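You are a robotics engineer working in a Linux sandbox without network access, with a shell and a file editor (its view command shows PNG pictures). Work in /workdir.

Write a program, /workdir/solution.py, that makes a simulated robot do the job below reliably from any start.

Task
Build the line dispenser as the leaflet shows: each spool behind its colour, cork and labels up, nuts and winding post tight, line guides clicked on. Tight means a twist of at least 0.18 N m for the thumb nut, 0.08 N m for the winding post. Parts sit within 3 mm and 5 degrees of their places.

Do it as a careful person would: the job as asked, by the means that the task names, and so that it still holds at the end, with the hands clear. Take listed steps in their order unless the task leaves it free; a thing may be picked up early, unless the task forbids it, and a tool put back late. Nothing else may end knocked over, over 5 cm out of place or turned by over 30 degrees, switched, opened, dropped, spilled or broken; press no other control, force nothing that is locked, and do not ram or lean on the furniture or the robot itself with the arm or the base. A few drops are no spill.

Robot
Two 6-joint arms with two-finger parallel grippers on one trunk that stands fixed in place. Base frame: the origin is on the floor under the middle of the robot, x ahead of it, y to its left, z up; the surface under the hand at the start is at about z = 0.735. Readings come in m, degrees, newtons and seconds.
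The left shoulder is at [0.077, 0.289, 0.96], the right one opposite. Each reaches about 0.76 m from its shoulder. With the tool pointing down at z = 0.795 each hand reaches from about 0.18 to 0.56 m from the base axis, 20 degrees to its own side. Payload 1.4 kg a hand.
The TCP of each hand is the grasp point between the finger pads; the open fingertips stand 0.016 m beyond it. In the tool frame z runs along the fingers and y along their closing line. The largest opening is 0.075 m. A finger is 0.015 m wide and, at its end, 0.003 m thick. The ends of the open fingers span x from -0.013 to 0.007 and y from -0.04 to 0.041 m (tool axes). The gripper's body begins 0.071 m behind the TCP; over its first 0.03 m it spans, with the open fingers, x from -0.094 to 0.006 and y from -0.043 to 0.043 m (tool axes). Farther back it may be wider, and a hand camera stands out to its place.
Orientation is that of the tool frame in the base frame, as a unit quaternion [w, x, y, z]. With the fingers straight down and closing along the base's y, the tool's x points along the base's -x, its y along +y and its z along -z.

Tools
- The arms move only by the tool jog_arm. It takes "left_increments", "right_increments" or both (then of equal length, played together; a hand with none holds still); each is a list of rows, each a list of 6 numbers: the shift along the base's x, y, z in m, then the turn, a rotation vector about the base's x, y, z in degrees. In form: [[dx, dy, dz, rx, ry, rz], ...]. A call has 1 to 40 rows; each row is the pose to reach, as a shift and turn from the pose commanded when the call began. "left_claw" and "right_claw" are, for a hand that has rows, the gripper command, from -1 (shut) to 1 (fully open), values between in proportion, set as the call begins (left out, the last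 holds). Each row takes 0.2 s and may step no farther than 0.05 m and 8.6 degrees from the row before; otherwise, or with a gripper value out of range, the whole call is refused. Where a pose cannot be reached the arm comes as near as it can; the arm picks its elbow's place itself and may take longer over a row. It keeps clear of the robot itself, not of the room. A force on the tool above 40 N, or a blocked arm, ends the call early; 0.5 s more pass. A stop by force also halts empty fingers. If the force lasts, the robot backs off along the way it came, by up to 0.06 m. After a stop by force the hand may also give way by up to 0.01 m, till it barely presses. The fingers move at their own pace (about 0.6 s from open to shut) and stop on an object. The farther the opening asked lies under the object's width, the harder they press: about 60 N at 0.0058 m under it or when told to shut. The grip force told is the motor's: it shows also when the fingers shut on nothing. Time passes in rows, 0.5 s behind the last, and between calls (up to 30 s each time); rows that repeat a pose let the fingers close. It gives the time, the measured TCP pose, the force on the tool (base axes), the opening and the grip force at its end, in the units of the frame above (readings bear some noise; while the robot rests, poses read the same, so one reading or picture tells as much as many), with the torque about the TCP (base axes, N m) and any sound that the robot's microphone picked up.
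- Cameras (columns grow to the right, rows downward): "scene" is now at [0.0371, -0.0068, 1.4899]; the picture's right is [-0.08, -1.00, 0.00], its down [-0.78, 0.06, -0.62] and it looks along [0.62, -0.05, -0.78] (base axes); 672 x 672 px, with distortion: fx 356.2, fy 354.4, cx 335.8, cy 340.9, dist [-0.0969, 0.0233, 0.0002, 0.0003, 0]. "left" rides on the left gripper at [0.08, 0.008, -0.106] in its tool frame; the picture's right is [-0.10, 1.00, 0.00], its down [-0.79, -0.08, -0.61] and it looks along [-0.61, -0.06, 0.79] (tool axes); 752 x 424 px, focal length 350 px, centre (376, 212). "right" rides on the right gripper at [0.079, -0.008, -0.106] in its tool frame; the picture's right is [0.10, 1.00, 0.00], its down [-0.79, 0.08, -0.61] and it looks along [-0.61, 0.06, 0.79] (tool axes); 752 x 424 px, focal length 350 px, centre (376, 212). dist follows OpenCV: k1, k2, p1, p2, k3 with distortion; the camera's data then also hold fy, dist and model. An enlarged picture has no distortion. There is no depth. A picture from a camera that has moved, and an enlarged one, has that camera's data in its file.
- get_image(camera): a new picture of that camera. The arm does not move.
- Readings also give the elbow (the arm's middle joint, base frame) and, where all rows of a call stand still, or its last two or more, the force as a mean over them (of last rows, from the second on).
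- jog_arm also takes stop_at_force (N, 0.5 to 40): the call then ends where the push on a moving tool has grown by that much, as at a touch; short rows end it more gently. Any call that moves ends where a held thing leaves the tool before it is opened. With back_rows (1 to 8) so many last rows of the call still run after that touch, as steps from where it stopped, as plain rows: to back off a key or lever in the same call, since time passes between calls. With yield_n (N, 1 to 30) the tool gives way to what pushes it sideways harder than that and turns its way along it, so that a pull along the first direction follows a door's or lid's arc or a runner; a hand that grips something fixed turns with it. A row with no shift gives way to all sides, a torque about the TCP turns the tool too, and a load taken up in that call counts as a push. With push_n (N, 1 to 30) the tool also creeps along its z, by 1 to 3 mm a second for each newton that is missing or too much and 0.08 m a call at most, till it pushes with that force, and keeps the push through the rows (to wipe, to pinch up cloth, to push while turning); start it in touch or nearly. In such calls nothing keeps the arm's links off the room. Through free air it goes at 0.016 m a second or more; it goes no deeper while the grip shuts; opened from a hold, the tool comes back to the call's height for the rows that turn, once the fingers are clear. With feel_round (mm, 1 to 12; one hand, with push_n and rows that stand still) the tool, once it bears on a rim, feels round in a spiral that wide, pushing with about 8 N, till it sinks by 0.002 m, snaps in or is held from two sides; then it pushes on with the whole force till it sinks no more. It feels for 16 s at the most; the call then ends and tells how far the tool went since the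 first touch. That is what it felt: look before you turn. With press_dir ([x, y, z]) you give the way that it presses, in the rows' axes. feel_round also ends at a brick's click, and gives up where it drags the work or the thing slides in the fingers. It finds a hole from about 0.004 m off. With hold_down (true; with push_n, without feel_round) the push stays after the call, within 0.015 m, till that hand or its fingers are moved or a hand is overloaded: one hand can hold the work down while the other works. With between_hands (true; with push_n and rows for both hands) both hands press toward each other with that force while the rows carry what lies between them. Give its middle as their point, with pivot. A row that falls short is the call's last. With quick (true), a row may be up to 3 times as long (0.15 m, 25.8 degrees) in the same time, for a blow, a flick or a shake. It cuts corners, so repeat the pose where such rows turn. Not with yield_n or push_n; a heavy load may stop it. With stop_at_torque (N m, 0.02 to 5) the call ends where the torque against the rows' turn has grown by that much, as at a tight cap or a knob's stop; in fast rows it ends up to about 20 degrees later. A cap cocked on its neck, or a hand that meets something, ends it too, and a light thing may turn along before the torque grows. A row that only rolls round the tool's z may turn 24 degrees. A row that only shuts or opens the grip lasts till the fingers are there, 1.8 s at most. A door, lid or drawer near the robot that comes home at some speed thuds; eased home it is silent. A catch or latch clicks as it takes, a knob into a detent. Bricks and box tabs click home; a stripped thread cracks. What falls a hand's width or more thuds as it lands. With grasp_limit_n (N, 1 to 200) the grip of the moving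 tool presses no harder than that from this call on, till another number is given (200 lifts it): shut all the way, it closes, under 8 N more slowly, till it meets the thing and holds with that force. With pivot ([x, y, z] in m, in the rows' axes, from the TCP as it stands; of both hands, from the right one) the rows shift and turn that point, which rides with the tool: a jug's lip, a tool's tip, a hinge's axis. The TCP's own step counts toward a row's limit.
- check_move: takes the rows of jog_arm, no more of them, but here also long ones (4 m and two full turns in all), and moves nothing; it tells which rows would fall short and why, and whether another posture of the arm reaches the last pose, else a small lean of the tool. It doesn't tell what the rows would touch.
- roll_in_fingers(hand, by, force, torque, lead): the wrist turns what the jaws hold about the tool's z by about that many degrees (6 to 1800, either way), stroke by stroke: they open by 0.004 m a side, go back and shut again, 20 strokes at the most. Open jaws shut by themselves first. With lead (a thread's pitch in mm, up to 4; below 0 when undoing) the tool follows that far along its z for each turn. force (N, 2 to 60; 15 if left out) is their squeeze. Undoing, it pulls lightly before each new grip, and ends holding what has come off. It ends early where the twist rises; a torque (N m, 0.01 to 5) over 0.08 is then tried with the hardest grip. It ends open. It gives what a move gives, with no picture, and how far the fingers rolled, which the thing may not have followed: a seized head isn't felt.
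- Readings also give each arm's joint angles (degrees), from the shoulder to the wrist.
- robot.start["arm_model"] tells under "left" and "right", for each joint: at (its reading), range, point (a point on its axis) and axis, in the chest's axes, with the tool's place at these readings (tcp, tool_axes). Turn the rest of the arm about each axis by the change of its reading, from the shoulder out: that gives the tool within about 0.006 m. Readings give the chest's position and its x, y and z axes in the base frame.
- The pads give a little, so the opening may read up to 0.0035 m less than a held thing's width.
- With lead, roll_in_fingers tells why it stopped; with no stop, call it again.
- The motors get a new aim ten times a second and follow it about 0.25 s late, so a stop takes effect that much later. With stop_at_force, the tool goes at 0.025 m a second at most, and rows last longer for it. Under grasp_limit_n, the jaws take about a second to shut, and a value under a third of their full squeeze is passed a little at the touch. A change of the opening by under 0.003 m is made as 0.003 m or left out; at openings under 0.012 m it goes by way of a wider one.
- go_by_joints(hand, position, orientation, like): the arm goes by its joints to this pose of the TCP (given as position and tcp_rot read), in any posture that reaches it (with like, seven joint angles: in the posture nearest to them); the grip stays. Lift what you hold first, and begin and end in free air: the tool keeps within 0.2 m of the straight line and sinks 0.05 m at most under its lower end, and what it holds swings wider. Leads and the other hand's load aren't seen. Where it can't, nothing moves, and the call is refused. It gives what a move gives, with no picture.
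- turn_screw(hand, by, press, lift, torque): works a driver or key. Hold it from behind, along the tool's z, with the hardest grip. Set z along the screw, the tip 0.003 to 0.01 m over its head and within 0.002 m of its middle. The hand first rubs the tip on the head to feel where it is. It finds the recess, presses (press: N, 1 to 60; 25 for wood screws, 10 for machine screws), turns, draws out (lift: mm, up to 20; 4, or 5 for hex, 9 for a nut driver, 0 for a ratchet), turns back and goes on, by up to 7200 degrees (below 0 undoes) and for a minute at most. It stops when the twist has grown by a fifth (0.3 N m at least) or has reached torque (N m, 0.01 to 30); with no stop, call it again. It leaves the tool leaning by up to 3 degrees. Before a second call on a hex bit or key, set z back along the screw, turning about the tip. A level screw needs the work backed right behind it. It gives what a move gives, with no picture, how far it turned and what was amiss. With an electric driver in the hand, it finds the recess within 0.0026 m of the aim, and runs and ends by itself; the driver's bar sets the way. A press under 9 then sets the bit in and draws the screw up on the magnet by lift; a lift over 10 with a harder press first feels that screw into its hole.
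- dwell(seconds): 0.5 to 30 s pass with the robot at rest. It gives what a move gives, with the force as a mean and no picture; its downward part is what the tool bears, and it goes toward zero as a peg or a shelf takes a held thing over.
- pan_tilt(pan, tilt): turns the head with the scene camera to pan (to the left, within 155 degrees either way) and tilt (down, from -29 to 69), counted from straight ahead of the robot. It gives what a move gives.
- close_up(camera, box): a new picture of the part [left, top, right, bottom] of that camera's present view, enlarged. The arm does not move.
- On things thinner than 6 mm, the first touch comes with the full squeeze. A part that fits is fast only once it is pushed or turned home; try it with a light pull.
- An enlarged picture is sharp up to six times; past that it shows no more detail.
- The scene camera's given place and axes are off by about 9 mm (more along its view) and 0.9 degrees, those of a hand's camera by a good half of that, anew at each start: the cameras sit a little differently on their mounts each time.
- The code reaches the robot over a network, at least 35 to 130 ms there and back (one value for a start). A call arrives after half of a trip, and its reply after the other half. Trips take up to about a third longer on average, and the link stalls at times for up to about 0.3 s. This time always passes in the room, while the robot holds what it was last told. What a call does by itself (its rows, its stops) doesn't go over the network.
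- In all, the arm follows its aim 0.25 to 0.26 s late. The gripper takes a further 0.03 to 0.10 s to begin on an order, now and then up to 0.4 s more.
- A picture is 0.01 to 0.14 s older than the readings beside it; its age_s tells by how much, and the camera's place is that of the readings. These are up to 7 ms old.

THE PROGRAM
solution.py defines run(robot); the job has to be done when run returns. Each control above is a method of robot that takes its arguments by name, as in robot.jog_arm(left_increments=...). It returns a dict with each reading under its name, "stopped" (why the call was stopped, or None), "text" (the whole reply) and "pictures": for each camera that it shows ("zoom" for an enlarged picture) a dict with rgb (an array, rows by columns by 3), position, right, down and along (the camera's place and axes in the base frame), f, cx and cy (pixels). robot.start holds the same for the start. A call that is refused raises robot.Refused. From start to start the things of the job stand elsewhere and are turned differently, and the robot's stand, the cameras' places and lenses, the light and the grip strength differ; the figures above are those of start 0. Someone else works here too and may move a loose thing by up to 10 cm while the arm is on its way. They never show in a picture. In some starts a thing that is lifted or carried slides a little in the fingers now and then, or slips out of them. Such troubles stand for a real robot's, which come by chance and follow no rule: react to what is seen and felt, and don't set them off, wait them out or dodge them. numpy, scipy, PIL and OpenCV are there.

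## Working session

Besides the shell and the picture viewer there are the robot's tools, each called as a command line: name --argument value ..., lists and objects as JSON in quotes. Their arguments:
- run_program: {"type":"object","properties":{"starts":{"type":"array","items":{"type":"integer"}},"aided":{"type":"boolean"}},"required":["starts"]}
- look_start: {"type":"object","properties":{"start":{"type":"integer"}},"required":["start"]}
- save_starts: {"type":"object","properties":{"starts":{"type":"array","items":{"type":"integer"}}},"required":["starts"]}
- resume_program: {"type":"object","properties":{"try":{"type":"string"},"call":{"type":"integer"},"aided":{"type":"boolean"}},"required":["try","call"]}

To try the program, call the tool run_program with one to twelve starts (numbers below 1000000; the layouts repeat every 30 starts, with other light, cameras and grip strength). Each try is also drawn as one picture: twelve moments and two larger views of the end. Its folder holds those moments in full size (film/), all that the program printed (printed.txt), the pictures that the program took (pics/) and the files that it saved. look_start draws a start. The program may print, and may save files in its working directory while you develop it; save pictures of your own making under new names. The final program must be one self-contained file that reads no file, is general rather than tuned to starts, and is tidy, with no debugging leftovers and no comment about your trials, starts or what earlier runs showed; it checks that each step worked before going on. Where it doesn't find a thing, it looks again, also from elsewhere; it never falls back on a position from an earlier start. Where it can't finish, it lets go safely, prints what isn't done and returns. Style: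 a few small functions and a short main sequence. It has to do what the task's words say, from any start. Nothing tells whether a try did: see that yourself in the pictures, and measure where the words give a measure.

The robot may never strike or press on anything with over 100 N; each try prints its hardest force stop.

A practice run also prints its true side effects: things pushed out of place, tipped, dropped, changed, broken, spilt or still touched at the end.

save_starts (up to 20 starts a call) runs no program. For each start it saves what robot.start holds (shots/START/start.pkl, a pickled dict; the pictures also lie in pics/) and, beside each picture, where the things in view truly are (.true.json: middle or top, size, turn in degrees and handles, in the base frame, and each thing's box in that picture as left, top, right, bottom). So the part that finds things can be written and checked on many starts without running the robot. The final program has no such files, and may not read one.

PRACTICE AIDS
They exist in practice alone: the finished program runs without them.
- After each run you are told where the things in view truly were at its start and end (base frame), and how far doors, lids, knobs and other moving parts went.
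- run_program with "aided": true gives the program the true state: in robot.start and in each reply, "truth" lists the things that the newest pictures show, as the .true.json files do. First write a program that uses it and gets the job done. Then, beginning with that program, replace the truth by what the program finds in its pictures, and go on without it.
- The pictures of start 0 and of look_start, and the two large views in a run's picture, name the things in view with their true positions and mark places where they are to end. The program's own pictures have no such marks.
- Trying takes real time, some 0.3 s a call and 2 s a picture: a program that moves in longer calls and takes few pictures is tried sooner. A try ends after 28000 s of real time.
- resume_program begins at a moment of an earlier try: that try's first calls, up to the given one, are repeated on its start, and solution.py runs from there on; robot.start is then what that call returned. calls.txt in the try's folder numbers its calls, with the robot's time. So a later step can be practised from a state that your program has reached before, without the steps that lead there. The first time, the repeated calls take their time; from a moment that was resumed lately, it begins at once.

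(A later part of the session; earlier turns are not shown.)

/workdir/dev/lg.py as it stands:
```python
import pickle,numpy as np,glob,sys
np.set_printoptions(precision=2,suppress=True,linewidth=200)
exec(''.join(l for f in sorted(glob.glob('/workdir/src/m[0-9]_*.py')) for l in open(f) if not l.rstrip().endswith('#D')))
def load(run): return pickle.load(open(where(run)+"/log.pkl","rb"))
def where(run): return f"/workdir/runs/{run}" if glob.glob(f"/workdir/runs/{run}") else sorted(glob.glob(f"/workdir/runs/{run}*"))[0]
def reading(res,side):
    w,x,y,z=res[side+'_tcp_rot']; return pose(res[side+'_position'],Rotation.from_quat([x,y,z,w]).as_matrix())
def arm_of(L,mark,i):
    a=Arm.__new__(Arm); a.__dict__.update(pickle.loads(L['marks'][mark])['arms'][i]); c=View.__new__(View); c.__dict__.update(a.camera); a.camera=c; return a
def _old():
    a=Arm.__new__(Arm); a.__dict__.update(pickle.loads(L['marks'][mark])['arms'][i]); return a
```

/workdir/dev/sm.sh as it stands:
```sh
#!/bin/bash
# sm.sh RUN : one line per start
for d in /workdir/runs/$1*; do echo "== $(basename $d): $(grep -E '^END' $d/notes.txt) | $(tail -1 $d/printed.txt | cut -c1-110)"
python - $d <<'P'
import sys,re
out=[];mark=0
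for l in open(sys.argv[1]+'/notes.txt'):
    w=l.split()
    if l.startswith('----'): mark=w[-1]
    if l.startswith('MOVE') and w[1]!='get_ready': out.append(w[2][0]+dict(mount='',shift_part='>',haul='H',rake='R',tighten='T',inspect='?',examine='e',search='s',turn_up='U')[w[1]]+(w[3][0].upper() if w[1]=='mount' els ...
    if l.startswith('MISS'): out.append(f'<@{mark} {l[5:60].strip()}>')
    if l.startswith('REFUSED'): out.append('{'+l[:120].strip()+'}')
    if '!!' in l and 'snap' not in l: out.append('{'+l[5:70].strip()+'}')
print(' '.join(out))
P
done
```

```bash
cd /workdir; ls; wc -l src/*.py; ls runs | tail -15; cd dev; bash sm.sh 041 | cut -c1-400 | head -40
```

```text
__pycache__
dev
dump.py
dump2.py
pics
runs
shots
solution.py
src
src_030
src_032
src_033
src_036
src_039
start0
    65 src/dbg.py
   144 src/m0_head.py
    40 src/m1_kin.py
   198 src/m2_arm.py
   298 src/m3_vision.py
   226 src/m4_survey.py
   314 src/m5_plan.py
   451 src/m6_skills.py
   104 src/m7_main.py
    14 src/mk.py
    25 src/x1.py
    32 src/x2.py
    32 src/x3.py
    43 src/x4.py
     7 src/xdrop.py
  1993 total
040_start334
040_start336
040_start343
040_start358
041_start361
041_start362
041_start363
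041_start365
041_start369
041_start370
041_start371
041_start375
041_start376
041_start378
041_start380
== 041_start361: END t=2233.9 call=1245 pics=335 | The line dispenser is built.
lHs lD lD <@87 the disc is not where it was> l?d led lD lD <@155 DROPPED disc> l?d led lRd led lD lS l>s lS lS r>n lN lTn r>n <@529 DROPPED nut> ren r>n lN lTn rN lTn r>g lG <@875 the guide does not go onto its pin> l?g leg lG r>g lG <@1002 DROPPED guide> l?g reg lG rG <@1074 something is in the way beside the guide> l?g reg rG {1143 stopped in row 1 (right hand): it sank and bears again, or i} rP
== 041_start362: END t=7.5 call=45 pics=40 | Stopped: the base is not to be seen. Not done: blue disc, yellow disc, brown disc, blue spool, yellow spool, b
<@3 the base is not to be seen> <@7 the base is not to be seen> <@9 the base is not to be seen> <@11 the base is not to be seen> <@13 the base is not to be seen> <@15 the base is not to be seen> <@17 the base is not to be seen> <@19 the base is not to be seen> <@21 the base is not to be seen> <@23 the base is not to be seen> <@25 the base is not to be seen> <@27 the base is not to be seen> <@29 th
== 041_start363: END t=2105.6 call=961 pics=466 | Stopped: no disc is to be seen. Not done: brown disc, blue spool, yellow spool, brown spool, blue nut, yellow 
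lHs lD <@58 the disc is not where it was> l?d l>d led lD led led l>d led lD lsd r>d <@236 the disc tipped by 90 degrees is not between the finger> led lsd r>d <@289 the disc tipped by 90 degrees is not where it was> led rsd l>d <@318 the disc tipped by 70 degrees is not between the finger> led lsd <@344 no disc is to be seen> led lsd <@369 no disc is to be seen> led rsd <@397 no disc is to be seen
== 041_start365: END t=2860.0 call=1572 pics=466 | The line dispenser is built.
r>d lHs r>d lHs rD <@135 the disc is not where it was> l?d red red rD l>d lD lRd {281 stopped in row 6 (left hand): the arm was blocked (hand on so} <@269 stopped in row 6 (left hand): the arm was blocked (hand> led lRd {303 stopped in row 9 (left hand): the force on the tool passed it} <@293 stopped in row 9 (left hand): the force on the tool pas> led lRd <@315 the hand does not come to rest in i
== 041_start369: END t=1885.7 call=1071 pics=269 | The line dispenser is built.
lHs lHs lD r>d rD <@137 DROPPED disc> l?d red rUd red rD l>d lD lS lS <@324 DROPPED spool> l?s les lS lS rN lTn rN {576 stopped in row 1 (right hand): the held thing left the tool;} <@561 it has slipped out of the fingers> l?n ren rN lTn rN rTn rG rG rG rP rTp
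== 041_start370: END t=3051.5 call=1604 pics=452 | The line dispenser is built.
r>d lHs lHs rD lD <@137 the hand does not come to rest in its place> l?d led lD l>d lD <@250 DROPPED disc> r?d led lD lS lRs les lRs l>s lS <@420 DROPPED spool> l?s les lUs l>s {502 stopped in row 7 (left hand): the held thing left the tool; t} <@487 it has slipped out of the fingers> les les lUs l>s les lUs {588 stopped in row 6 (left hand): the held thing left the tool; t} <@576 it has slipped o
== 041_start371: END t=2391.9 call=1255 pics=318 | The line dispenser is built.
r>d l>d lHs r>d lHs rHs rD lD l>s lRd lRd lRd lRd lRd l>d led lUd lUd led lD {445 stopped in row 1 (left hand): it sank and bears again, or is} lS lS lS <@521 DROPPED spool> r?s les lS {595 stopped in row 1 (left hand): it sank and bears again, or is} rN lTn rN rTn rN rTn rG rG <@1054 DROPPED guide> r?g reg rG {1115 stopped in row 1 (right hand): it sank and bears again, or i} rG {1150 right hand 
== 041_start375: END t=3740.6 call=2070 pics=660 | The line dispenser is built.
l>d <@33 DROPPED disc> led l>d <@59 the disc is not where it was> led l>d <@80 DROPPED disc> led l>d lHs lD l>d lD l>d lD lS <@289 DROPPED spool> l?s les les lS lRs l>s lS <@417 DROPPED spool> l?s les lS lS <@492 DROPPED spool> r?s les l>s lS r>n <@588 DROPPED nut> ren ren ren r>n lN <@654 DROPPED nut> l?n len r>n ren ren lN lTn rN lTn ren lsn <@1014 no nut is to be seen> len l>n lN <@1061 the nut
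== 041_start376: END t=2794.6 call=1529 pics=385 | The line dispenser is built.
l>d l>s lHs lHs lHs lD lD l>s l>d lD lS l>s lS lS r>n lN lTn r>n lN lTn r>n lN <@774 DROPPED nut> l?n len l>n len rUn <@849 DROPPED nut tipped by 90 degrees> ren rUn lUn ren lN lTn r>g <@1074 DROPPED guide> reg reg rUg reg reg reg reg reg reg r>g lG r>g <@1227 DROPPED guide> reg reg r>g <@1261 DROPPED guide> reg reg r>g lG {1338 stopped in row 1 (left hand): it sank and bears again, or is} r>g lG 
== 041_start378: END t=1137.3 call=568 pics=221 | Stopped: there is no way to get at it. Not done: brown disc, blue spool, yellow spool, brown spool, blue nut, 
l>d rHs rHs {105 stopped in row 1 (right hand): the force on the tool passed i} <@82 stopped in row 1 (right hand): the force on the tool pa> l>d l>d <@132 DROPPED disc> led l>d <@157 the disc is not where it was> led l>d rD <@200 DROPPED disc> r?d led rHs lHs lD rRd r>d <@346 DROPPED disc> red rD <@404 there is no way to get at it> <@407 there is no way to get at it> <@409 there is no way to get 
== 041_start380: END t=2460.4 call=1350 pics=340 | The line dispenser is built.
l>d l>d l>d l>s <@99 DROPPED spool> les l>s lHs lHs r>d lHs lD <@250 DROPPED disc> l?d led lD rD {345 stopped in row 1 (right hand): it sank and bears again, or is} l>s l>s lRd l>d lD lS lS <@509 DROPPED spool> l?s les lS lS rN lTn rN lTn r>n rN {941 stopped in row 1 (right hand): it sank and bears again, or is} rTn rG <@1057 DROPPED guide> l?g reg rG {1124 stopped in row 1 (right hand): it sank a
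```

```bash
cd /workdir/src; cat m0_head.py m3_vision.py
```

```text
"""Builds the line dispenser with two soft arms.

The head camera surveys the table before every step. The base is first drawn to where
the hands can stand upright over its pins, and parts that lie too far are fetched nearer.
Each part is then guided onto its pin by the hand's own camera, in the leaflet's order.
Lengths are in m, angles in degrees; a pose is a 4 x 4 matrix in the base frame.
"""
from collections import Counter, namedtuple
from contextlib import suppress
from functools import cached_property, lru_cache
from itertools import product

import cv2
import numpy as np
from numpy.linalg import inv, norm
from scipy.ndimage import distance_transform_edt, maximum_filter1d
from scipy.optimize import least_squares
from scipy.spatial import KDTree
from scipy.spatial.transform import Rotation

UP = np.array([0., 0., 1.])
TABLE, BASE_TOP = .735, .747                # heights of the table and of the top of the base
CRUISE = .85                                # height of the empty hand's TCP on its ways
TRUNK = .17                                 # x in front of which the hands have to stay

# The base in its own frame: origin in the middle of its top, labels toward -y.
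BASE_HALF = np.array([.14, .065])
SLOTS = dict(blue=-.092, yellow=-.012, brown=.068)
LABEL_HALF, LABEL_Y = .028, (-.0497, -.03685)
SPINDLE_Y, PEG_Y, STUD = .028, -.0241, (.1204, -.036)

# width, height: size. hold: how far over its foot the fingertips end. squeeze: grip in N.
# Heights over the base: of the top of its pin, of its foot when put on (rest) and when home (seat).
Kind = namedtuple('Kind', 'width height hold squeeze pin rest seat', defaults=(0, 0, 0))
KINDS = dict(disc=Kind(.038, .010, .0025, 25, .056, 0, 0),
             spool=Kind(.053, .028, .010, 40, .056, .010, .010),
             nut=Kind(.028, .016, .005, 30, .056, .045, .038),
             guide=Kind(.018, .033, .010, 60, .0095, 0, 0),
             post=Kind(.020, .062, .034, 40, .011, .004, 0),
             spindle=Kind(.008, .056, .014, 60))
# Profiles of the parts in mm: radius and height, from the foot to the top.
PROFILES = dict(disc=[(5.3, 0), (19, 0), (19, 10), (5.3, 10)],
                spool=[(5.3, 0), (26.6, 0), (26.6, 2), (23.5, 2), (23.5, 26), (26.6, 26), (26.6, 28), (5.3, 28)],
                nut=[(5.2, 0), (7.8, 0), (7.8, 5.4), (14, 5.4), (14, 16), (5.2, 16)],
                post=[(10, 0), (10, 23), (6.8, 26), (5.5, 61)],
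                guide=[(8, 0), (8, 22), (4, 32)])
# A way to lie fallen: the kind of part, how far it is tipped over and turned about its own axis,
# the point of that axis where it is gripped, as counted from its foot, and the height of this point.
Fall = namedtuple('Fall', 'kind tip twist middle level')
FALLS = {}
FACED = 'disc', 'spool', 'nut'                      # flat parts, which can lie on either face
ROUND = {*FACED, 'post', 'spindle'}
TIGHT = dict(nut=.22, post=.12)                     # twists in N m at which turning stops
Part = namedtuple('Part', 'kind colour pose')       # the pose is that of its foot


class Miss(Exception):
    """A step did not work out; the table has to be looked at again."""


# ---------------------------------------------------------------- geometry

def rot(v):
    return cv2.Rodrigues(np.radians(np.asarray(v, float)))[0]


def rvec(R):
    return Rotation.from_matrix(R).as_rotvec(degrees=True)


def unit(v):
    return v / norm(v, axis=-1, keepdims=True)


def wrap(angle, full=360):
    return (angle + full / 2) % full - full / 2


def heading(v):
    return np.degrees(np.arctan2(v[..., 1], v[..., 0]))


def pose(p, R=np.eye(3)):
    T = np.eye(4)
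    T[:3, :3], T[:3, 3] = R, p
    return T


def upright(p, yaw=0):
    return pose(p, rot(UP * yaw))


def raised(T, height):
    return pose(UP * height) @ T


def apply(T, points):
    return np.asarray(points) @ T[:3, :3].T + T[:3, 3]


def facing(yaw, tilt=0):
    """Tool axes with the fingers down, their tips tilted toward the direction yaw."""
    return rot(UP * yaw) @ rot([0, 180 - tilt, 0])


def fallen(kind, tip, twist=0):
    """The name of a way in which a part may lie, which serves as a kind of its own."""
    return f'{kind} tipped by {tip} degrees' + (' on its back' if twist else '') if tip else kind


def enter_falls():
    for kind, middle in dict(disc=.005, spool=.022, nut=.0107, guide=.014, post=.034).items():
        radii, heights = np.transpose(PROFILES[kind]) / 1e3
        for tip in [*range(20, 170, 10), 180] if kind in FACED else range(20, 120, 10):
            grip = KINDS[kind].height - middle if kind == 'spool' and tip > 110 else middle     # by the upper flange
            across, along = radii * np.sin(np.radians(tip)), (heights - grip) * np.cos(np.radians(tip))
            level = np.max(across - along)
            for twist in (0, 90) if kind == 'guide' else (0,):
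                name = fallen(kind, tip, twist)
                FALLS[name] = Fall(kind, tip, twist, grip, level)
                KINDS[name] = KINDS[kind]._replace(height=level + np.max(across + along), hold=max(.0025, level - .008))
    ROUND.update(fallen(kind, 180) for kind in FACED)


enter_falls()


def lie(kind):
    """The pose of a part's foot, in a frame on the table whose x points the way that it has fallen."""
    if kind not in FALLS:
        return np.eye(4)
    fall = FALLS[kind]
    return pose(UP * fall.level, rot([0, fall.tip, 0])) @ upright(-UP * fall.middle, fall.twist)


def sort_of(part):
    """What a part or a home is, whichever way it lies; only spools go by colour."""
    kind = FALLS[part.kind].kind if part.kind in FALLS else part.kind
    return kind, part.colour if kind == 'spool' else ''


def grid(xs, ys, zs=(0,)):
    return np.stack(np.meshgrid(xs, ys, zs, indexing='ij'), -1).reshape(-1, 3)


# ---------------------------------------------------------------- pictures

def opponent(rgb):
    """Lightness, red over green and green over blue, all as logarithms."""
    log = np.log(rgb + 10)
    return np.stack([log.mean(-1), log[..., 0] - log[..., 1], log[..., 1] - log[..., 2]], -1)


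def sample(image, pixels):
    flat = pixels.reshape(-1, pixels.shape[-2], 2).astype(np.float32)
    found = cv2.remap(image, flat, None, cv2.INTER_LINEAR, borderValue=(np.nan,) * 3)
    return found.reshape(pixels.shape[:-1] + image.shape[2:])


class View:
    """A picture without distortion, with the pose of its camera."""

    def __init__(self, picture, correction=np.eye(4)):
        axes = Rotation.from_matrix(np.transpose([picture[k] for k in ('right', 'down', 'along')]))
        self.pose = correction @ pose(picture['position'], axes.as_matrix())
        self.eye = self.pose[:3, 3]
        self.f, self.centre = picture['f'], np.array([picture['cx'], picture['cy']]) - .5
        self.rgb = picture['rgb'].astype(np.float32)

    def pixels(self, points):
        seen = (points - self.eye) @ self.pose[:3, :3]
        return seen[..., :2] / np.maximum(seen[..., 2:], 1e-3) * self.f + self.centre

    def slope(self, points, directions):
        """The way that these directions run in the picture."""
        return unit(self.pixels(points + 1e-4 * directions) - self.pixels(points) + 1e-9)

    @cached_property
    def tint(self):
        """Colours relative to the blue of the table."""
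        tint = opponent(cv2.GaussianBlur(self.rgb, (0, 0), 1))
        table = tint[::4, ::4].reshape(-1, 3)
        table = table[(table[:, 0] > 4.2) & np.all(abs(table[:, 1:] + .16) < .13, 1)]
        return tint - np.float32(np.median(table, 0) if len(table) > 50 else [5.1, -.12, -.13])

    @cached_property
    def grain(self):
        """Direction of the edges as a doubled angle, nearly of unit length where they are clear."""
        log = np.log(cv2.GaussianBlur(self.rgb, (0, 0), 1) + 25)
        x, y = cv2.Sobel(log, -1, 1, 0) / 8, cv2.Sobel(log, -1, 0, 1) / 8
        grain = np.dstack([(x * x - y * y).mean(-1), (2 * x * y).mean(-1)])
        grain /= (x * x + y * y).mean(-1, keepdims=True) + .012 ** 2
        return cv2.GaussianBlur(grain, (0, 0), max(1, self.f / 700))

    def classes(self, points):
        """For each class of colour, which of the points show it."""
        light, red, yellow = np.moveaxis(sample(self.tint, self.pixels(points)), -1, 0)
        warm = red + yellow
        return dict(table=(warm < .13) & (warm > -.25) & (yellow < .12) & (light > -.9),
                    pale=(warm > .17) & (red < .26) & (yellow < .35) & (light > -.6),
                    grey=(warm > .12) & (warm < .3) & (light > -.9), blue=warm < -.3, yellow=(yellow > .62) & (red > .1),
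                    brown=(red > .29) & (yellow < .62), black=light < -.8)


# ---------------------------------------------------------------- what things look like

# Points on edges, the way the edges run and their outward side; then the step in colour
# across them, how far it may be off, and whether they lie in shade, so that only the hue tells.
Edges = namedtuple('Edges', 'points along out step spread shaded', defaults=(0, 1e3, False))

# Rims in mm: radius, height, and the cosine up to which they show, from the side of the eye.
RIMS = dict(disc=[(18.55, 10, -1), (18.96, 7.4, .35), (18.96, .35, .35), (5.33, 10, -1)],
            spool=[(26.6, 28, -1), (26.6, 0, .35), (26.6, 1.9, .75), (5.3, 28, -1)],
            nut=[(13.95, 15.4, -1), (13.45, 16, .75), (13.95, 5.4, .35), (5.15, 16, -1)],
            post=[(4.01, 61.9, -1), (5.52, 59.84, -.2), (8.95, 23.75, .3), (10.09, 0, .35)])
FLANKS = dict(post=[((6.25, 40), (5.52, 59.8)), ((10.09, 4), (10.09, 22))])    # from, to: radius, height
GUIDE_BODY, GUIDE_BEVEL, BASE_BEVEL = np.array([.01794, .014, .0223]), .00113, .0023
LABEL_STEPS = dict(blue=((-.5, -.35, -.5), (.2, .15, .18)), yellow=((-.3, .1, .8), (.2, .06, .3)),
                   brown=((-.75, .25, .18), (.25, .11, .14)))


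def round_outline(kind, eye):
    points, along, toward = [], [], np.arctan2(eye[1], eye[0])
    for radius, height, least in RIMS[kind]:
        a = np.linspace(-np.pi, np.pi, 48 if radius > 8 else 24, endpoint=False)
        a = a[np.cos(a) >= least] + toward
        out = np.c_[np.cos(a), np.sin(a), 0 * a]
        points.append(out * radius + height * UP)
        along.append(np.cross(UP, out))
    for foot, top in FLANKS.get(kind, ()):
        for a in toward + np.array([-1, 1]) * np.arccos(min(1, foot[0] / 1e3 / norm(eye[:2]))):
            points.append(np.linspace(foot, top, 14) @ [[np.cos(a), np.sin(a), 0], UP])
            along.append(np.tile(UP, (14, 1)))
    return np.vstack(points) / 1e3, np.vstack(along)


def profile_outline(kind, eye):
    """The rims and flanks of a round part that it does not hide itself, from whichever side it is seen."""
    profile, points, along = np.array(PROFILES[kind]), [], []
    for radius, height in profile:
        a = np.linspace(-np.pi, np.pi, int(radius * 2.5), endpoint=False)
        out = np.c_[np.cos(a), np.sin(a), 0 * a]
        points.append(out * radius + height * UP)
        along.append(np.cross(UP, out))
    for foot, top in zip(profile, profile[1:]):
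        count = int((top[1] - foot[1]) / 1.5)
        for a in np.radians(heading(eye)) + np.array([-1, 1]) * np.arccos(min(1, foot[0] / 1e3 / norm(eye[:2]))):
            points.append(np.linspace(foot, top, count) @ [[np.cos(a), np.sin(a), 0], UP])
            along.append(np.tile(UP, (count, 1)))
    points, along = np.vstack(points), np.vstack(along)
    sight = unit(eye * 1e3 - points)
    rays = points[:, None] + sight[:, None] * np.geomspace(1, 60, 40)[:, None]
    hidden = np.any(norm(rays[..., :2], axis=-1) < np.interp(rays[..., 2], *profile.T[::-1], 0, 0) - .2, 1)
    plain = ~hidden & (norm(np.cross(along, sight), axis=1) > .45)
    return points[plain] / 1e3, along[plain]


def guide_outline(eye):
    """The edges of the guide's body between a face that shows and one that does not, and of its eyelet."""
    middle, half = GUIDE_BODY * UP / 2, GUIDE_BODY / 2 - GUIDE_BEVEL
    points, along = [], []
    for corner in grid((-1, 0, 1), (-1, 0, 1), (-1, 0, 1)):
        if abs(corner).sum() == 2 and np.sum(corner * (eye - middle) > half) == 1:
            way = 1 - abs(corner)
            out = unit(np.cross(way, eye - middle - corner * half))
            points.append(middle + np.linspace(corner - way, corner + way, 16) * half
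                          + GUIDE_BEVEL * out * np.sign(out @ corner))
            along.append(np.tile(way, (16, 1)))
    for a in range(-120, 121, 8):
        way, _, spoke = rot([0, a, 0]).T
        out = unit(np.cross(way, eye - .0273 * UP))
        points.append(.0273 * UP + .0044 * spoke + .0012 * out * np.sign(out @ spoke))
        along.append(way)
    return np.vstack(points), np.vstack(along)


def rectangle(low, high, spacing):
    """Points along the sides of a level rectangle, and their outward directions."""
    corners = np.array([low, [high[0], low[1]], high, [low[0], high[1]], low]) @ np.eye(2, 3)
    points, out = [], []
    for a, b in zip(corners, corners[1:]):
        points.append(np.linspace(a, b, int(norm(b - a) / spacing) + 2)[1:-1])
        out.append(np.tile(np.cross(unit(b - a), UP), (len(points[-1]), 1)))
    return np.vstack(points), np.vstack(out)


def base_edges(eye):
    """The far sides of the base's top, the lower border of its near sides, and the borders of its labels."""
    points, out = rectangle(-BASE_HALF, BASE_HALF, .005)
    slant, along = np.sum((eye - points) * out, 1) / eye[2], np.cross(UP, out)
    far, near = slant < -.15, (slant > .05) & (np.arange(len(points)) % 2 == 0)
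    bevel = (points - BASE_BEVEL * (out + UP))[far]
    across = unit(np.cross(along[far], eye - bevel))
    edges = [Edges(bevel + BASE_BEVEL * across, along[far], across, (.25, .13, .16), (.4, .06, .08)),
             Edges(points[near] - .007 * UP, along[near], out[near], (0, .13, .16), (.4, .06, .08), True)]
    for colour, x in SLOTS.items():
        points, out = rectangle((x - LABEL_HALF, LABEL_Y[0]), (x + LABEL_HALF, LABEL_Y[1]), .0025)
        edges.append(Edges(points, np.cross(UP, out), out, *LABEL_STEPS[colour]))
    return edges


def edges_of(view, kind, T):
    """The edges that a thing at the pose T shows in this view, in its own frame."""
    eye = apply(inv(T), view.eye)
    if kind == 'base':
        return base_edges(eye)
    if kind in FALLS:
        kind, foot = FALLS[kind].kind, lie(kind)
        seen_from = apply(inv(foot), eye)
        points, along = guide_outline(seen_from) if kind == 'guide' else profile_outline(kind, seen_from)
        points, along = apply(foot, points), along @ foot[:3, :3].T
    else:
        points, along = guide_outline(eye) if kind == 'guide' else round_outline(kind, eye)
    return [Edges(points, along, unit(np.cross(along, eye - points)))]


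# ---------------------------------------------------------------- finding and measuring

def match_base(view, T, span, turns):
    """Rough pose of the base within span of T, from the colours in the plane of its top."""
    cell = .002 if span < .1 else .003
    xs, shifts = np.arange(-.16, .16, cell), np.arange(-.16 - span, .16 + span, cell)
    seen = view.classes(apply(T, grid(shifts, shifts)).reshape(len(shifts), -1, 3))
    best = -np.inf, T
    for turn in turns:
        x, y = (grid(xs, xs) @ rot(UP * turn)).T[:2].reshape(2, len(xs), -1)
        rim = np.maximum(abs(x) - BASE_HALF[0], abs(y) - BASE_HALF[1])
        labels = {colour: 4 * ((abs(x - at) < LABEL_HALF) & (y > LABEL_Y[0]) & (y < LABEL_Y[1]))
                  for colour, at in SLOTS.items()}
        weights = dict(labels, table=np.where(rim < 0, -1, .5 * (rim < .02)),
                       pale=np.where(rim < 0, .3, -1. * (rim < .02)) - sum(labels.values()) / 4)
        scores = sum(cv2.matchTemplate(np.float32(seen[k]), np.float32(w), cv2.TM_CCORR)
                     for k, w in weights.items())
        _, score, _, (j, i) = cv2.minMaxLoc(scores * cell ** 2)
        if score > best[0]:
            best = score, T @ upright([i * cell - span, j * cell - span, 0], turn)
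    return best


def agreement(view, kind, T, shifts):
    """The outline of a part at T, and how well each point of it shows (up to 1) after each of these shifts."""
    edges = edges_of(view, kind, T)[0]
    points = apply(T, edges.points)
    x, y = view.slope(points, edges.along @ T[:3, :3].T).T
    grain = np.nan_to_num(sample(view.grain, view.pixels(shifts[:, None] + points)))
    return points, grain[..., 0] * (y * y - x * x) - 2 * grain[..., 1] * x * y


def match_part(view, kind, T, span, turns=(0,), cell=.001):
    """Rough pose of a part within span of T, and how well its outline shows there (up to 1)."""
    steps = np.arange(-span, span + 1e-6, cell)
    shifts = grid(steps, steps) @ T[:3, :3].T
    best = -np.inf, T
    for turn in (0,) if kind in ROUND else turns:
        turned = T @ upright(0, turn)
        scores = agreement(view, kind, turned, shifts)[1].mean(1)
        if scores.max() > best[0]:
            best = scores.max(), pose(shifts[scores.argmax()]) @ turned
    return best


def evidence(view, kind, T):
    """A measure of the length of edges in the view that a part at T accounts for."""
    points, shown = agreement(view, kind, T, np.zeros((1, 3)))
    rays = unit(points - view.eye) * norm(T[:3, 3] - view.eye)
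    crowd = np.exp(-(norm(rays[:, None] - rays, axis=-1) / .0022) ** 2 / 2).sum(1)
    return np.sum((shown[0] - .15) / crowd)


def trace(view, T, edges, reach):
    """Seeks each edge point across its edge: those found, their pixels and the edge's normals."""
    points = apply(T, edges.points)
    along = view.slope(points, edges.along @ T[:3, :3].T)
    normal = along @ [[0, -1], [1, 0]]
    normal *= np.sign(np.sum(normal * view.slope(points, edges.out @ T[:3, :3].T), 1, keepdims=True))
    line = view.pixels(points)[:, None] + normal[:, None] * np.arange(-reach - 5, reach + 6)[:, None]
    profile = sum(sample(view.rgb, line + k * along[:, None]) for k in (-1, 0, 1)) / 3
    if edges.shaded:
        profile = 150 * (profile + 10) / (profile + 10).mean(-1, keepdims=True)
    at = [profile[:, k:k + 2 * reach + 1] for k in range(11)]
    inner, outer = sum(at[1:4]) / 3, sum(at[7:10]) / 3
    miss = np.sum(((opponent(inner) - opponent(outer) - edges.step) / edges.spread) ** 2, -1)
    contrast = norm(inner - outer, axis=-1) + 1e-3
    before, here, after = (np.sum((at[k - 1] - at[k + 1]) * (inner - outer), -1) / contrast for k in (4, 5, 6))
    crest = (miss < 7) & (here >= before) & (here >= after) & (here > contrast / 4)
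    offsets = np.arange(-reach, reach + 1)
    score = np.where(crest, np.sqrt(abs(here)) * np.exp(-miss / 8 - (offsets / (reach + 1)) ** 2 / 2), 0)
    i = np.flatnonzero(score.max(1) > 0)
    k = score[i].argmax(1)
    finer = (before - after)[i, k] / 2 / np.minimum((before - 2 * here + after)[i, k], -1e-6)
    return edges.points[i], line[i, k + 5] + normal[i] * finer[:, None], normal[i]


def fit(view, kind, guess, doubt, reaches):
    """Exact pose of a thing near the guess, and how many edge points bear it out.

    doubt: how far the guess may be off along, and (in radians) about, its own axes.
    """
    T, doubt = guess, np.asarray(doubt)
    for reach in reaches:
        found = [trace(view, T, edges, reach) for edges in edges_of(view, kind, T) if len(edges.points)]
        points, pixels, normals = map(np.concatenate, zip(*found))
        if len(points) < 10:
            return guess, 0
        for scale in np.geomspace(max(reach / 2, .8), max(reach / 8, .6), 5):
            seen = inv(view.pose) @ T
            X = apply(seen, points)
            miss = np.sum((view.pixels(apply(T, points)) - pixels) * normals, 1)
            pull = np.c_[normals, -np.sum(normals * X[:, :2], 1) / X[:, 2]] * view.f / X[:, 2:] @ seen[:3, :3]
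            J = np.c_[pull, np.cross(points, pull)]
            weights = 1 / (scale + miss ** 2 / scale) ** 2
            moved = inv(guess) @ T
            step = -np.linalg.solve(J.T * weights @ J + np.diag(doubt ** -2), J.T @ (weights * miss)
                                    + np.r_[moved[:3, 3], np.radians(rvec(moved[:3, :3]))] / doubt ** 2)
            T = T @ pose(step[:3], rot(np.degrees(step[3:])))
    return T, np.sum(abs(miss) < 1.5)


def tint_of(view, kind, T):
    """The middling colour of a part's top, or of its side where that tells more."""
    if kind in FALLS:
        width, height = KINDS[FALLS[kind].kind][:2]
        across = np.array([-.25, 0, .25]) * width
        points = apply(lie(kind), grid(across, across, np.array([.1, .3, .5]) * height))
    else:
        width, height = KINDS[kind][:2]
        radius, heights = dict(spool=(.45, (.3, .6, 1)), guide=(.3, (.3, .6)), post=(.1, (.2, .6))).get(kind, (.36, (1,)))
        a = np.radians(heading(apply(inv(T), view.eye)) + np.linspace(-1, 1, 12) * (60 if heights[0] < 1 else 165))
        points = np.vstack([np.c_[np.cos(a), np.sin(a), 0 * a] * radius * width + UP * height * h for h in heights])
    return np.median(np.nan_to_num(sample(view.tint, view.pixels(apply(T, points)))), 0)


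def shows_top(view, kind, foot):
    """Whether the end of a disc, spool or nut that faces the camera looks like its top."""
    width, height = KINDS[kind][:2]
    end = height - .001 if apply(inv(foot), view.eye)[2] > 0 else .001
    ring = np.vstack([np.outer(np.linspace(.25, .41, 12) * width, rot(UP * a)[:, 0]) for a in range(0, 360, 3)])
    pixels = view.pixels(apply(foot, ring + UP * end))
    edged = np.mean(norm(sample(view.grain, pixels), axis=-1) > .5)
    cork = np.mean(sample(view.tint, pixels)[:, 1:].sum(1) > .58)
    note('  face', kind, edged, cork)  #D
    return dict(disc=cork > .5, spool=edged > .1, nut=edged < .25)[kind]        # cork, lettering, no collar
```

```bash
cd /workdir/src; cat m4_survey.py
```

```text
# ---------------------------------------------------------------- the survey

# For each sort of part: its class of colour, its tint, and how far the tint may be off.
LOOKS = {('disc', ''): ('brown', (-.25, .42, .5), (.35, .1, .14)),
         ('spool', 'blue'): ('blue', (-.75, -.3, -.46), (.5, .2, .2)),
         ('spool', 'yellow'): ('yellow', (-.5, .28, 1.1), (.5, .12, .35)),
         ('spool', 'brown'): ('brown', (-.95, .42, .3), (.45, .14, .15)),
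         ('nut', ''): ('yellow', (-.5, .37, .95), (.55, .12, .25)),
         ('guide', ''): ('black', (-1.25, .13, .09), (.4, .12, .12)),
         ('post', ''): ('pale', (0, .15, .16), (.35, .07, .08))}
CELL = .004
FIELD = grid(np.arange(.1, 1, CELL), np.arange(-.9, .9, CELL), [TABLE]).reshape(225, -1, 3)


def panorama(robot, correction):
    """One view of the whole table, joined from two enlarged pictures."""
    left, right = (robot.close_up(camera='scene', box=box)['pictures']['zoom']
                   for box in ([40, 150, 360, 470], [312, 150, 632, 470]))
    scale, (height, width) = left['f'] / right['f'], left['rgb'].shape[:2]
    shift = [left[k] - scale * right[k] for k in ('cx', 'cy')]
    rgb = cv2.warpAffine(right['rgb'], np.c_[scale * np.eye(2), shift], (int(shift[0] + scale * width), height),
                         borderMode=cv2.BORDER_REPLICATE)
    rgb[:, :width] = left['rgb']
    return View(dict(left, rgb=rgb), correction)


def without_specks(mask, size):
    disc = cv2.getStructuringElement(cv2.MORPH_ELLIPSE, (int(size / CELL) | 1,) * 2)
    return cv2.morphologyEx(np.uint8(mask), cv2.MORPH_OPEN, disc) > 0


def table_top(view):
    """The cells of FIELD that lie on the table, and those of them that show it bare."""
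    bare = view.classes(FIELD)['table']
    broad = without_specks(bare, .03)
    columns = np.flatnonzero(broad[FIELD[:, 0, 0] > .45].mean(0) > .2)
    if len(columns) < 50:
        raise Miss('the table is not to be seen')
    rows = np.flatnonzero(broad[:, columns].mean(1) > .4)
    top = np.zeros_like(bare)
    top[rows[0]:rows[-1], columns[0]:columns[-1]] = True
    return top, top & bare


def off_base(base, points):
    """How far the points lie beside the base; below zero over it."""
    return np.max(abs(apply(inv(base), points)[..., :2]) - BASE_HALF, -1)


def resting(base, point, yaw=0):
    """The pose under this point on the base or, beside that, on the table."""
    return upright([*point[:2], BASE_TOP if off_base(base, point) < 0 else TABLE], yaw)


def likeness(view, part, score, lenient=False):
    """The score of a part's outline, less what its colour speaks against it."""
    sort, lies = sort_of(part), part.kind in FALLS
    _, tint, spread = LOOKS[sort]
    leeway = 1 + 5 * lies if sort[0] == 'disc' else 1 + (lies or lenient)          # a disc is steel below
    return score - .08 * np.sum(((tint_of(view, part.kind, part.pose) - tint) / spread / leeway) ** 2)


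def how_it_lies(wide, close, sort, place):
    """The part of this sort that two views show near a place, whichever way it lies; or None."""
    rough, found = [], []
    for kind in [sort[0]] + [name for name, fall in FALLS.items() if fall.kind == sort[0]]:
        for sector in (0,) if kind in ROUND else range(0, 360, 96):
            T = match_part(wide, kind, place, .028, range(sector, sector + 96, 12), .002)[1]
            T = match_part(wide, kind, T, .002, (-4, 0, 4))[1]
            rough.append((evidence(wide, kind, T), kind, T))
    for _, kind, T in sorted(rough, key=lambda entry: -entry[0])[:28]:
        T = match_part(close, kind, T, .003, range(-6, 7, 3), .0006)[1]
        T = fit(close, kind, T, [.003, .003, .005, .1, .1, .1], (8, 5, 3))[0]
        foot, part = T @ lie(kind), Part(kind, sort[1], T)
        weight = max(0, evidence(close, kind, T)) * likeness(close, part, 1, lenient=True) * (1 - norm(T[:2, 2]) / 4)
        faced = unit(apply(inv(foot), close.eye))[2]
        if sort[0] in FACED and shows_top(close, sort[0], foot) != (faced > 0):
            weight *= 1 - abs(faced) * (.2 if sort[0] == 'nut' else .55)
        found.append((weight * (1 if kind in FALLS else 1.15), part))
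    weight, part = max(found, key=lambda entry: entry[0])
    score = likeness(close, part, match_part(close, part.kind, part.pose, 0)[0], lenient=True)
    note('LIES', part.kind, score, weight, heading(part.pose[:3, 0]))  #D
    foot = part.pose @ lie(part.kind)
    if abs(foot[2, 2]) > .975:
        part = Part(fallen(sort[0], 180 * (foot[2, 2] < 0)), sort[1], upright(foot[:3, 3], heading(foot[:3, 0])))
    return part if score > .45 and weight > 8 else None


def sightings(view, base, top, sorts):
    """Everything on the table or the base that looks like a standing part of these sorts, the likeliest first."""
    found, steps = [], np.arange(-.02, .021, .004)
    within_reach = np.min(norm((FIELD[:, :, None] - SHOULDERS)[..., :2], axis=-1), -1) < .765
    for tile in FIELD[::10, ::10][(top & within_reach)[::10, ::10]]:
        tile = resting(base, tile)[:3, 3]
        for kind, colour in sorts:
            around = grid(steps, steps, [KINDS[kind].height * .6]) + tile
            if view.classes(around)[LOOKS[kind, colour][0]].sum() >= 4:
                T = match_part(view, kind, pose(tile), .02, range(0, 180, 30), .002)[1]
                score, T = match_part(view, kind, T, .003, range(-20, 21, 5))
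                part = Part(kind, colour, T)
                found.append((likeness(view, part, score) - .15 * (off_base(base, T[:3, 3]) < .01), part))
    return sorted(found, key=lambda entry: -entry[0])


class Memory:
    """What has been found out so far.

    mounted: the homes that are filled. examined: loose parts as seen from close by. false: places where none was.
    suspect: parts that may have fallen over. orderly: for each sort, the survey's colours when none had.
    """

    def __init__(self):
        self.mounted, self.examined, self.false, self.suspect, self.orderly = [], [], [], [], {}

    def forget(self, part):
        self.examined = [other for other in self.examined if not same(part, other)]

    def trust(self, sort):
        self.suspect = [part for part in self.suspect if sort_of(part) != sort]

    def reconsider(self):
        """Has everything examined anew, in case a wrong finding is what stands in the way."""
        self.suspect, self.examined, self.false = self.suspect + self.examined, [], []


class Scene:
    """Where the base and the loose parts are, and how much room there is on the table.

    leads: where parts may lie that have to be examined.
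    whim: by how much chance may sway the choice of a hold, so that a failed move isn't merely repeated.
    reserve: how much farther than needed the arm has to be able to reach.
    """

    def __init__(self, view, wanted, memory, whim):
        self.top, bare = table_top(view)
        score, self.base = match_base(view, pose([.48, 0, BASE_TOP]), .36, range(0, 360, 4))
        if score < .01:
            raise Miss('the base is not to be seen')
        self.memory, self.whim, self.parts, self.leads = memory, whim, list(memory.examined), []
        self.reserve = .007 + min(.03, .02 * whim) * np.random.random()
        self.right_edge = FIELD[self.top][:, 1].min()
        fixed = without_specks(self.top & ~bare & (off_base(self.base, FIELD) > .015), .085)
        self.clearing = CELL * (distance_transform_edt(self.top & ~fixed) - distance_transform_edt(fixed))
        missing, faint = self.add(view, wanted)
        for sort in dict.fromkeys(wanted):
            self.leads += self.doubts(view, sort, missing[sort])
        self.leads += [part for part in faint if missing[part[:2]]][:3]

    def is_new(self, view, part, others=()):
        known = self.fixtures() + self.parts + [other for other in self.memory.false if other[:2] == part[:2]]
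        return not any(same(part, other) or covers(view, part, other) for other in known + list(others))

    def add(self, view, wanted):
        """Adds the wanted parts that stand in this view. Returns those still missing, and faint sightings."""
        missing, faint = Counter(wanted) - Counter(map(sort_of, self.parts)), []
        for score, part in sightings(view, self.base, self.top, list(missing)):
            if score > .25 and missing[part[:2]] > 0 and self.is_new(view, part, faint):
                (self.parts if score > .4 else faint).append(part)
                missing[part[:2]] -= score > .4
        return missing, faint

    def doubts(self, view, sort, missing):
        """Where parts of this sort may lie fallen, from what has changed since they all stood."""
        memory, parts = self.memory, [part for part in self.parts if sort_of(part) == sort]
        change = np.float32(norm(view.tint - memory.orderly.get(sort, view.tint), axis=-1) > .12)
        suspect, leads = [part for part in memory.suspect if sort_of(part) == sort], []
        for part in parts if suspect else ():
            changed = np.any(sample(change, view.pixels(apply(part.pose, hull(part.kind) * .6))))
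            if (changed or among(part, suspect)) and not among(part, memory.examined):
                leads.append(part)
        if missing or suspect:
            leads += self.patches(view, sort, sample(change, view.pixels(FIELD + .01 * UP)) > .5, 0 if missing else .2)
        if not (missing or leads or any(part.kind in FALLS for part in parts)):
            memory.orderly[sort] = view.tint
            memory.trust(sort)
        return leads

    def patches(self, view, sort, mask, least=0):
        """Patches in this mask of FIELD that no known thing accounts for, those most like this sort first.

        least: the share of the sort's colour that they have to show.
        """
        shown = view.classes(FIELD + .01 * UP)
        coloured = shown[LOOKS[sort][0]] | shown['grey'] & (sort[0] == 'disc')
        mask = mask & ~shown['table'] & (distance_transform_edt(self.top) * CELL > .015)
        mask = cv2.morphologyEx(np.uint8(mask), cv2.MORPH_OPEN, np.ones((2, 2)))
        for part in self.fixtures() + self.parts:
            for height in (0, .5, 1) if part.kind != 'spindle' else ():
                middle = apply(part.pose, UP * height * KINDS[part.kind].height)
                off = norm(np.cross(unit(FIELD + .01 * UP - view.eye), middle - view.eye), axis=-1)
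                mask[off < KINDS[part.kind].width / 2 + .003] = 0
        count, labels = cv2.connectedComponents(mask)
        found = []
        for patch in (labels == label for label in range(1, count)):
            if 6 <= patch.sum() <= 400:
                part = Part(*sort, resting(self.base, FIELD[patch].mean(0)))
                found.append((np.sum(coloured[patch]) / (patch.sum() + 10), part))
        return [part for share, part in sorted(found, key=lambda entry: -entry[0])
                if share >= least and not among(part, self.memory.false)]

    def fixtures(self):
        """The spindles and what has been mounted so far."""
        spindles = [Part('spindle', colour, pose([x, SPINDLE_Y, 0])) for colour, x in SLOTS.items()]
        return [part._replace(pose=self.base @ part.pose) for part in spindles + self.memory.mounted]

    def room(self, points):
        """Distance from the table's edge and from large things that have to stay; below zero over those."""
        cells = np.int32((points - FIELD[0, 0])[..., :2] / CELL + .5)
        i, j = np.moveaxis(np.clip(cells, 0, np.array(FIELD.shape[:2]) - 1), -1, 0)
        return self.clearing[i, j]


def same(part, other):
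    return sort_of(part) == sort_of(other) and norm((part.pose - other.pose)[:2, 3]) < .022


def among(part, others):
    return any(same(part, other) for other in others)


def covers(view, part, other):
    """Whether the two are seen in the same place."""
    ways = [unit(apply(p.pose, UP * KINDS[p.kind].height / 2) - view.eye) for p in (part, other)]
    apart = norm(np.cross(*ways)) * norm(part.pose[:3, 3] - view.eye)
    return apart < .33 * (KINDS[part.kind].width + KINDS[other.kind].width)
```

```bash
cd /workdir; ls runs/041_start362 runs/041_start362/pics | head -30; cat dev/kv.py; cat dev/ds.py
```

```text
runs/041_start362:
calls.txt
film
film.png
log.pkl
notes.txt
pics
printed.txt
solution.py

runs/041_start362/pics:
000_left.json
000_left.png
000_right.json
000_right.png
000_scene.json
000_scene.png
007_zoom.json
007_zoom.png
008_zoom.json
008_zoom.png
009_zoom.json
009_zoom.png
010_zoom.json
010_zoom.png
011_zoom.json
011_zoom.png
012_zoom.json
012_zoom.png
013_zoom.json
"""kv.py RUN call... : guess (red) and fit (green) drawn on the pictures"""
exec(open('/workdir/dev/lg.py').read())
@lru_cache
def total(run): return sum(len(e[4]) for e in load(run)['log'])
def picture(run,k):
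    d=where(run)
    fs=sorted(glob.glob(d+'/pics/*.png'),key=lambda f:int(f.split('/')[-1].split('_')[0]))
    fs=[f for f in fs if int(f.split('/')[-1].split('_')[0])>0]
    return fs[-total(run):][k['pic']-1]
def view_of(run,k):
    v=View.__new__(View); v.pose=k['pose']; v.eye=v.pose[:3,3]; v.f=k['f']; v.centre=k['centre']
    v.rgb=cv2.imread(picture(run,k))[...,::-1].astype(np.float32); return v
def pano(run,call,offset=np.zeros(3)):
    """the first panorama at or after this call"""
    i,P=0,[]
    for n,name,kw,res,p in load(run)['log']:
        i+=len(p)
        if n>=call and kw.get('camera')=='scene' and len(P)<2: P.append(dict(p['zoom'],rgb=cv2.imread(picture(run,dict(pic=i)))[...,::-1].copy())); tr=res.get('truth')
    class R:
        def close_up(s,**k): return dict(pictures=dict(zoom=P.pop(0)))
    return panorama(R(),pose(offset)),tr
def overlay(v,items):
    im=np.ascontiguousarray(v.rgb[...,::-1].astype(np.uint8))
    for kind,T,c in items:
        for e in edges_of(v,kind,T):
            for p in v.pixels(apply(T,e.points)): cv2.circle(im,tuple(np.int32(np.round(p*16))),12,c,-1,cv2.LINE_AA,4)
    return im
def sheet(ims,cols=2,w=640):
    ims=[cv2.resize(i,(w,int(w*i.shape[0]/i.shape[1])),interpolation=cv2.INTER_AREA) for i in ims]
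    h=max(i.shape[0] for i in ims); ims=[np.vstack([i,np.zeros((h-i.shape[0],w,3),np.uint8)]) for i in ims]
    ims+=[ims[0]*0]*(-len(ims)%cols)
    cv2.imwrite('/workdir/pics/a.png',np.vstack([np.hstack(ims[i:i+cols]) for i in range(0,len(ims),cols)]))
if __name__=='__main__':
    run=sys.argv[1]; L=load(run); ims=[]
    o=dict(a.split('=') for a in sys.argv[2:] if '=' in a)
    for a in sys.argv[2:]:
        if '=' in a: continue
        lo,hi=map(int,(a+'-'+a).split('-')[:2])
        for k in L['kept']:
            if lo<=k['call']<=hi and o.get('kind',k['kind'])==k['kind']:
                v=view_of(run,k); im=overlay(v,[(k['kind'],k['guess'],(0,0,255)),(k['kind'],k['T'],(0,255,0))])
                cv2.putText(im,f"{k['call']} {k['kind']} {k['n']}",(5,25),0,.8,(0,255,255),2); ims.append(im)
    sheet(ims,int(o.get('cols',2)),int(o.get('w',640))); print(len(ims))
"""dataset of examine pictures: list of (run, wide, close, truth)"""
exec(open('/workdir/dev/kv.py').read().split("if __name__")[0])
import os
NAME=dict(disc='brake disc',spool='suture spool',nut='thumb nut',guide='line guide',post='winding post')
def dataset(*pats):
    out=[]
    for pat in pats:
      for d in sorted(glob.glob(f'/workdir/runs/{pat}*')):
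        run=os.path.basename(d); K=pickle.load(open(d+'/log.pkl','rb'))['kept']
        for a,b in zip(K,K[1:]):
            if a['kind'].startswith('wide'):
                a['pic']=b['pic']-1
                kind,colour=a['kind'][5:].split(':'); kind=[k for k in NAME if k in kind][0]; sort=sort_of(Part(kind,colour,None))
                ts=[t for t in b['truth'] or [] if t['name']==NAME[sort[0]]]
                t=min(ts,key=lambda t:norm(np.array(t['centre'])-a['T'][:3,3]),default=None)
                if t and norm(np.array(t['centre'])-a['T'][:3,3])>.05: t=None
                out.append((run,a,b,sort,t))
    return out
```

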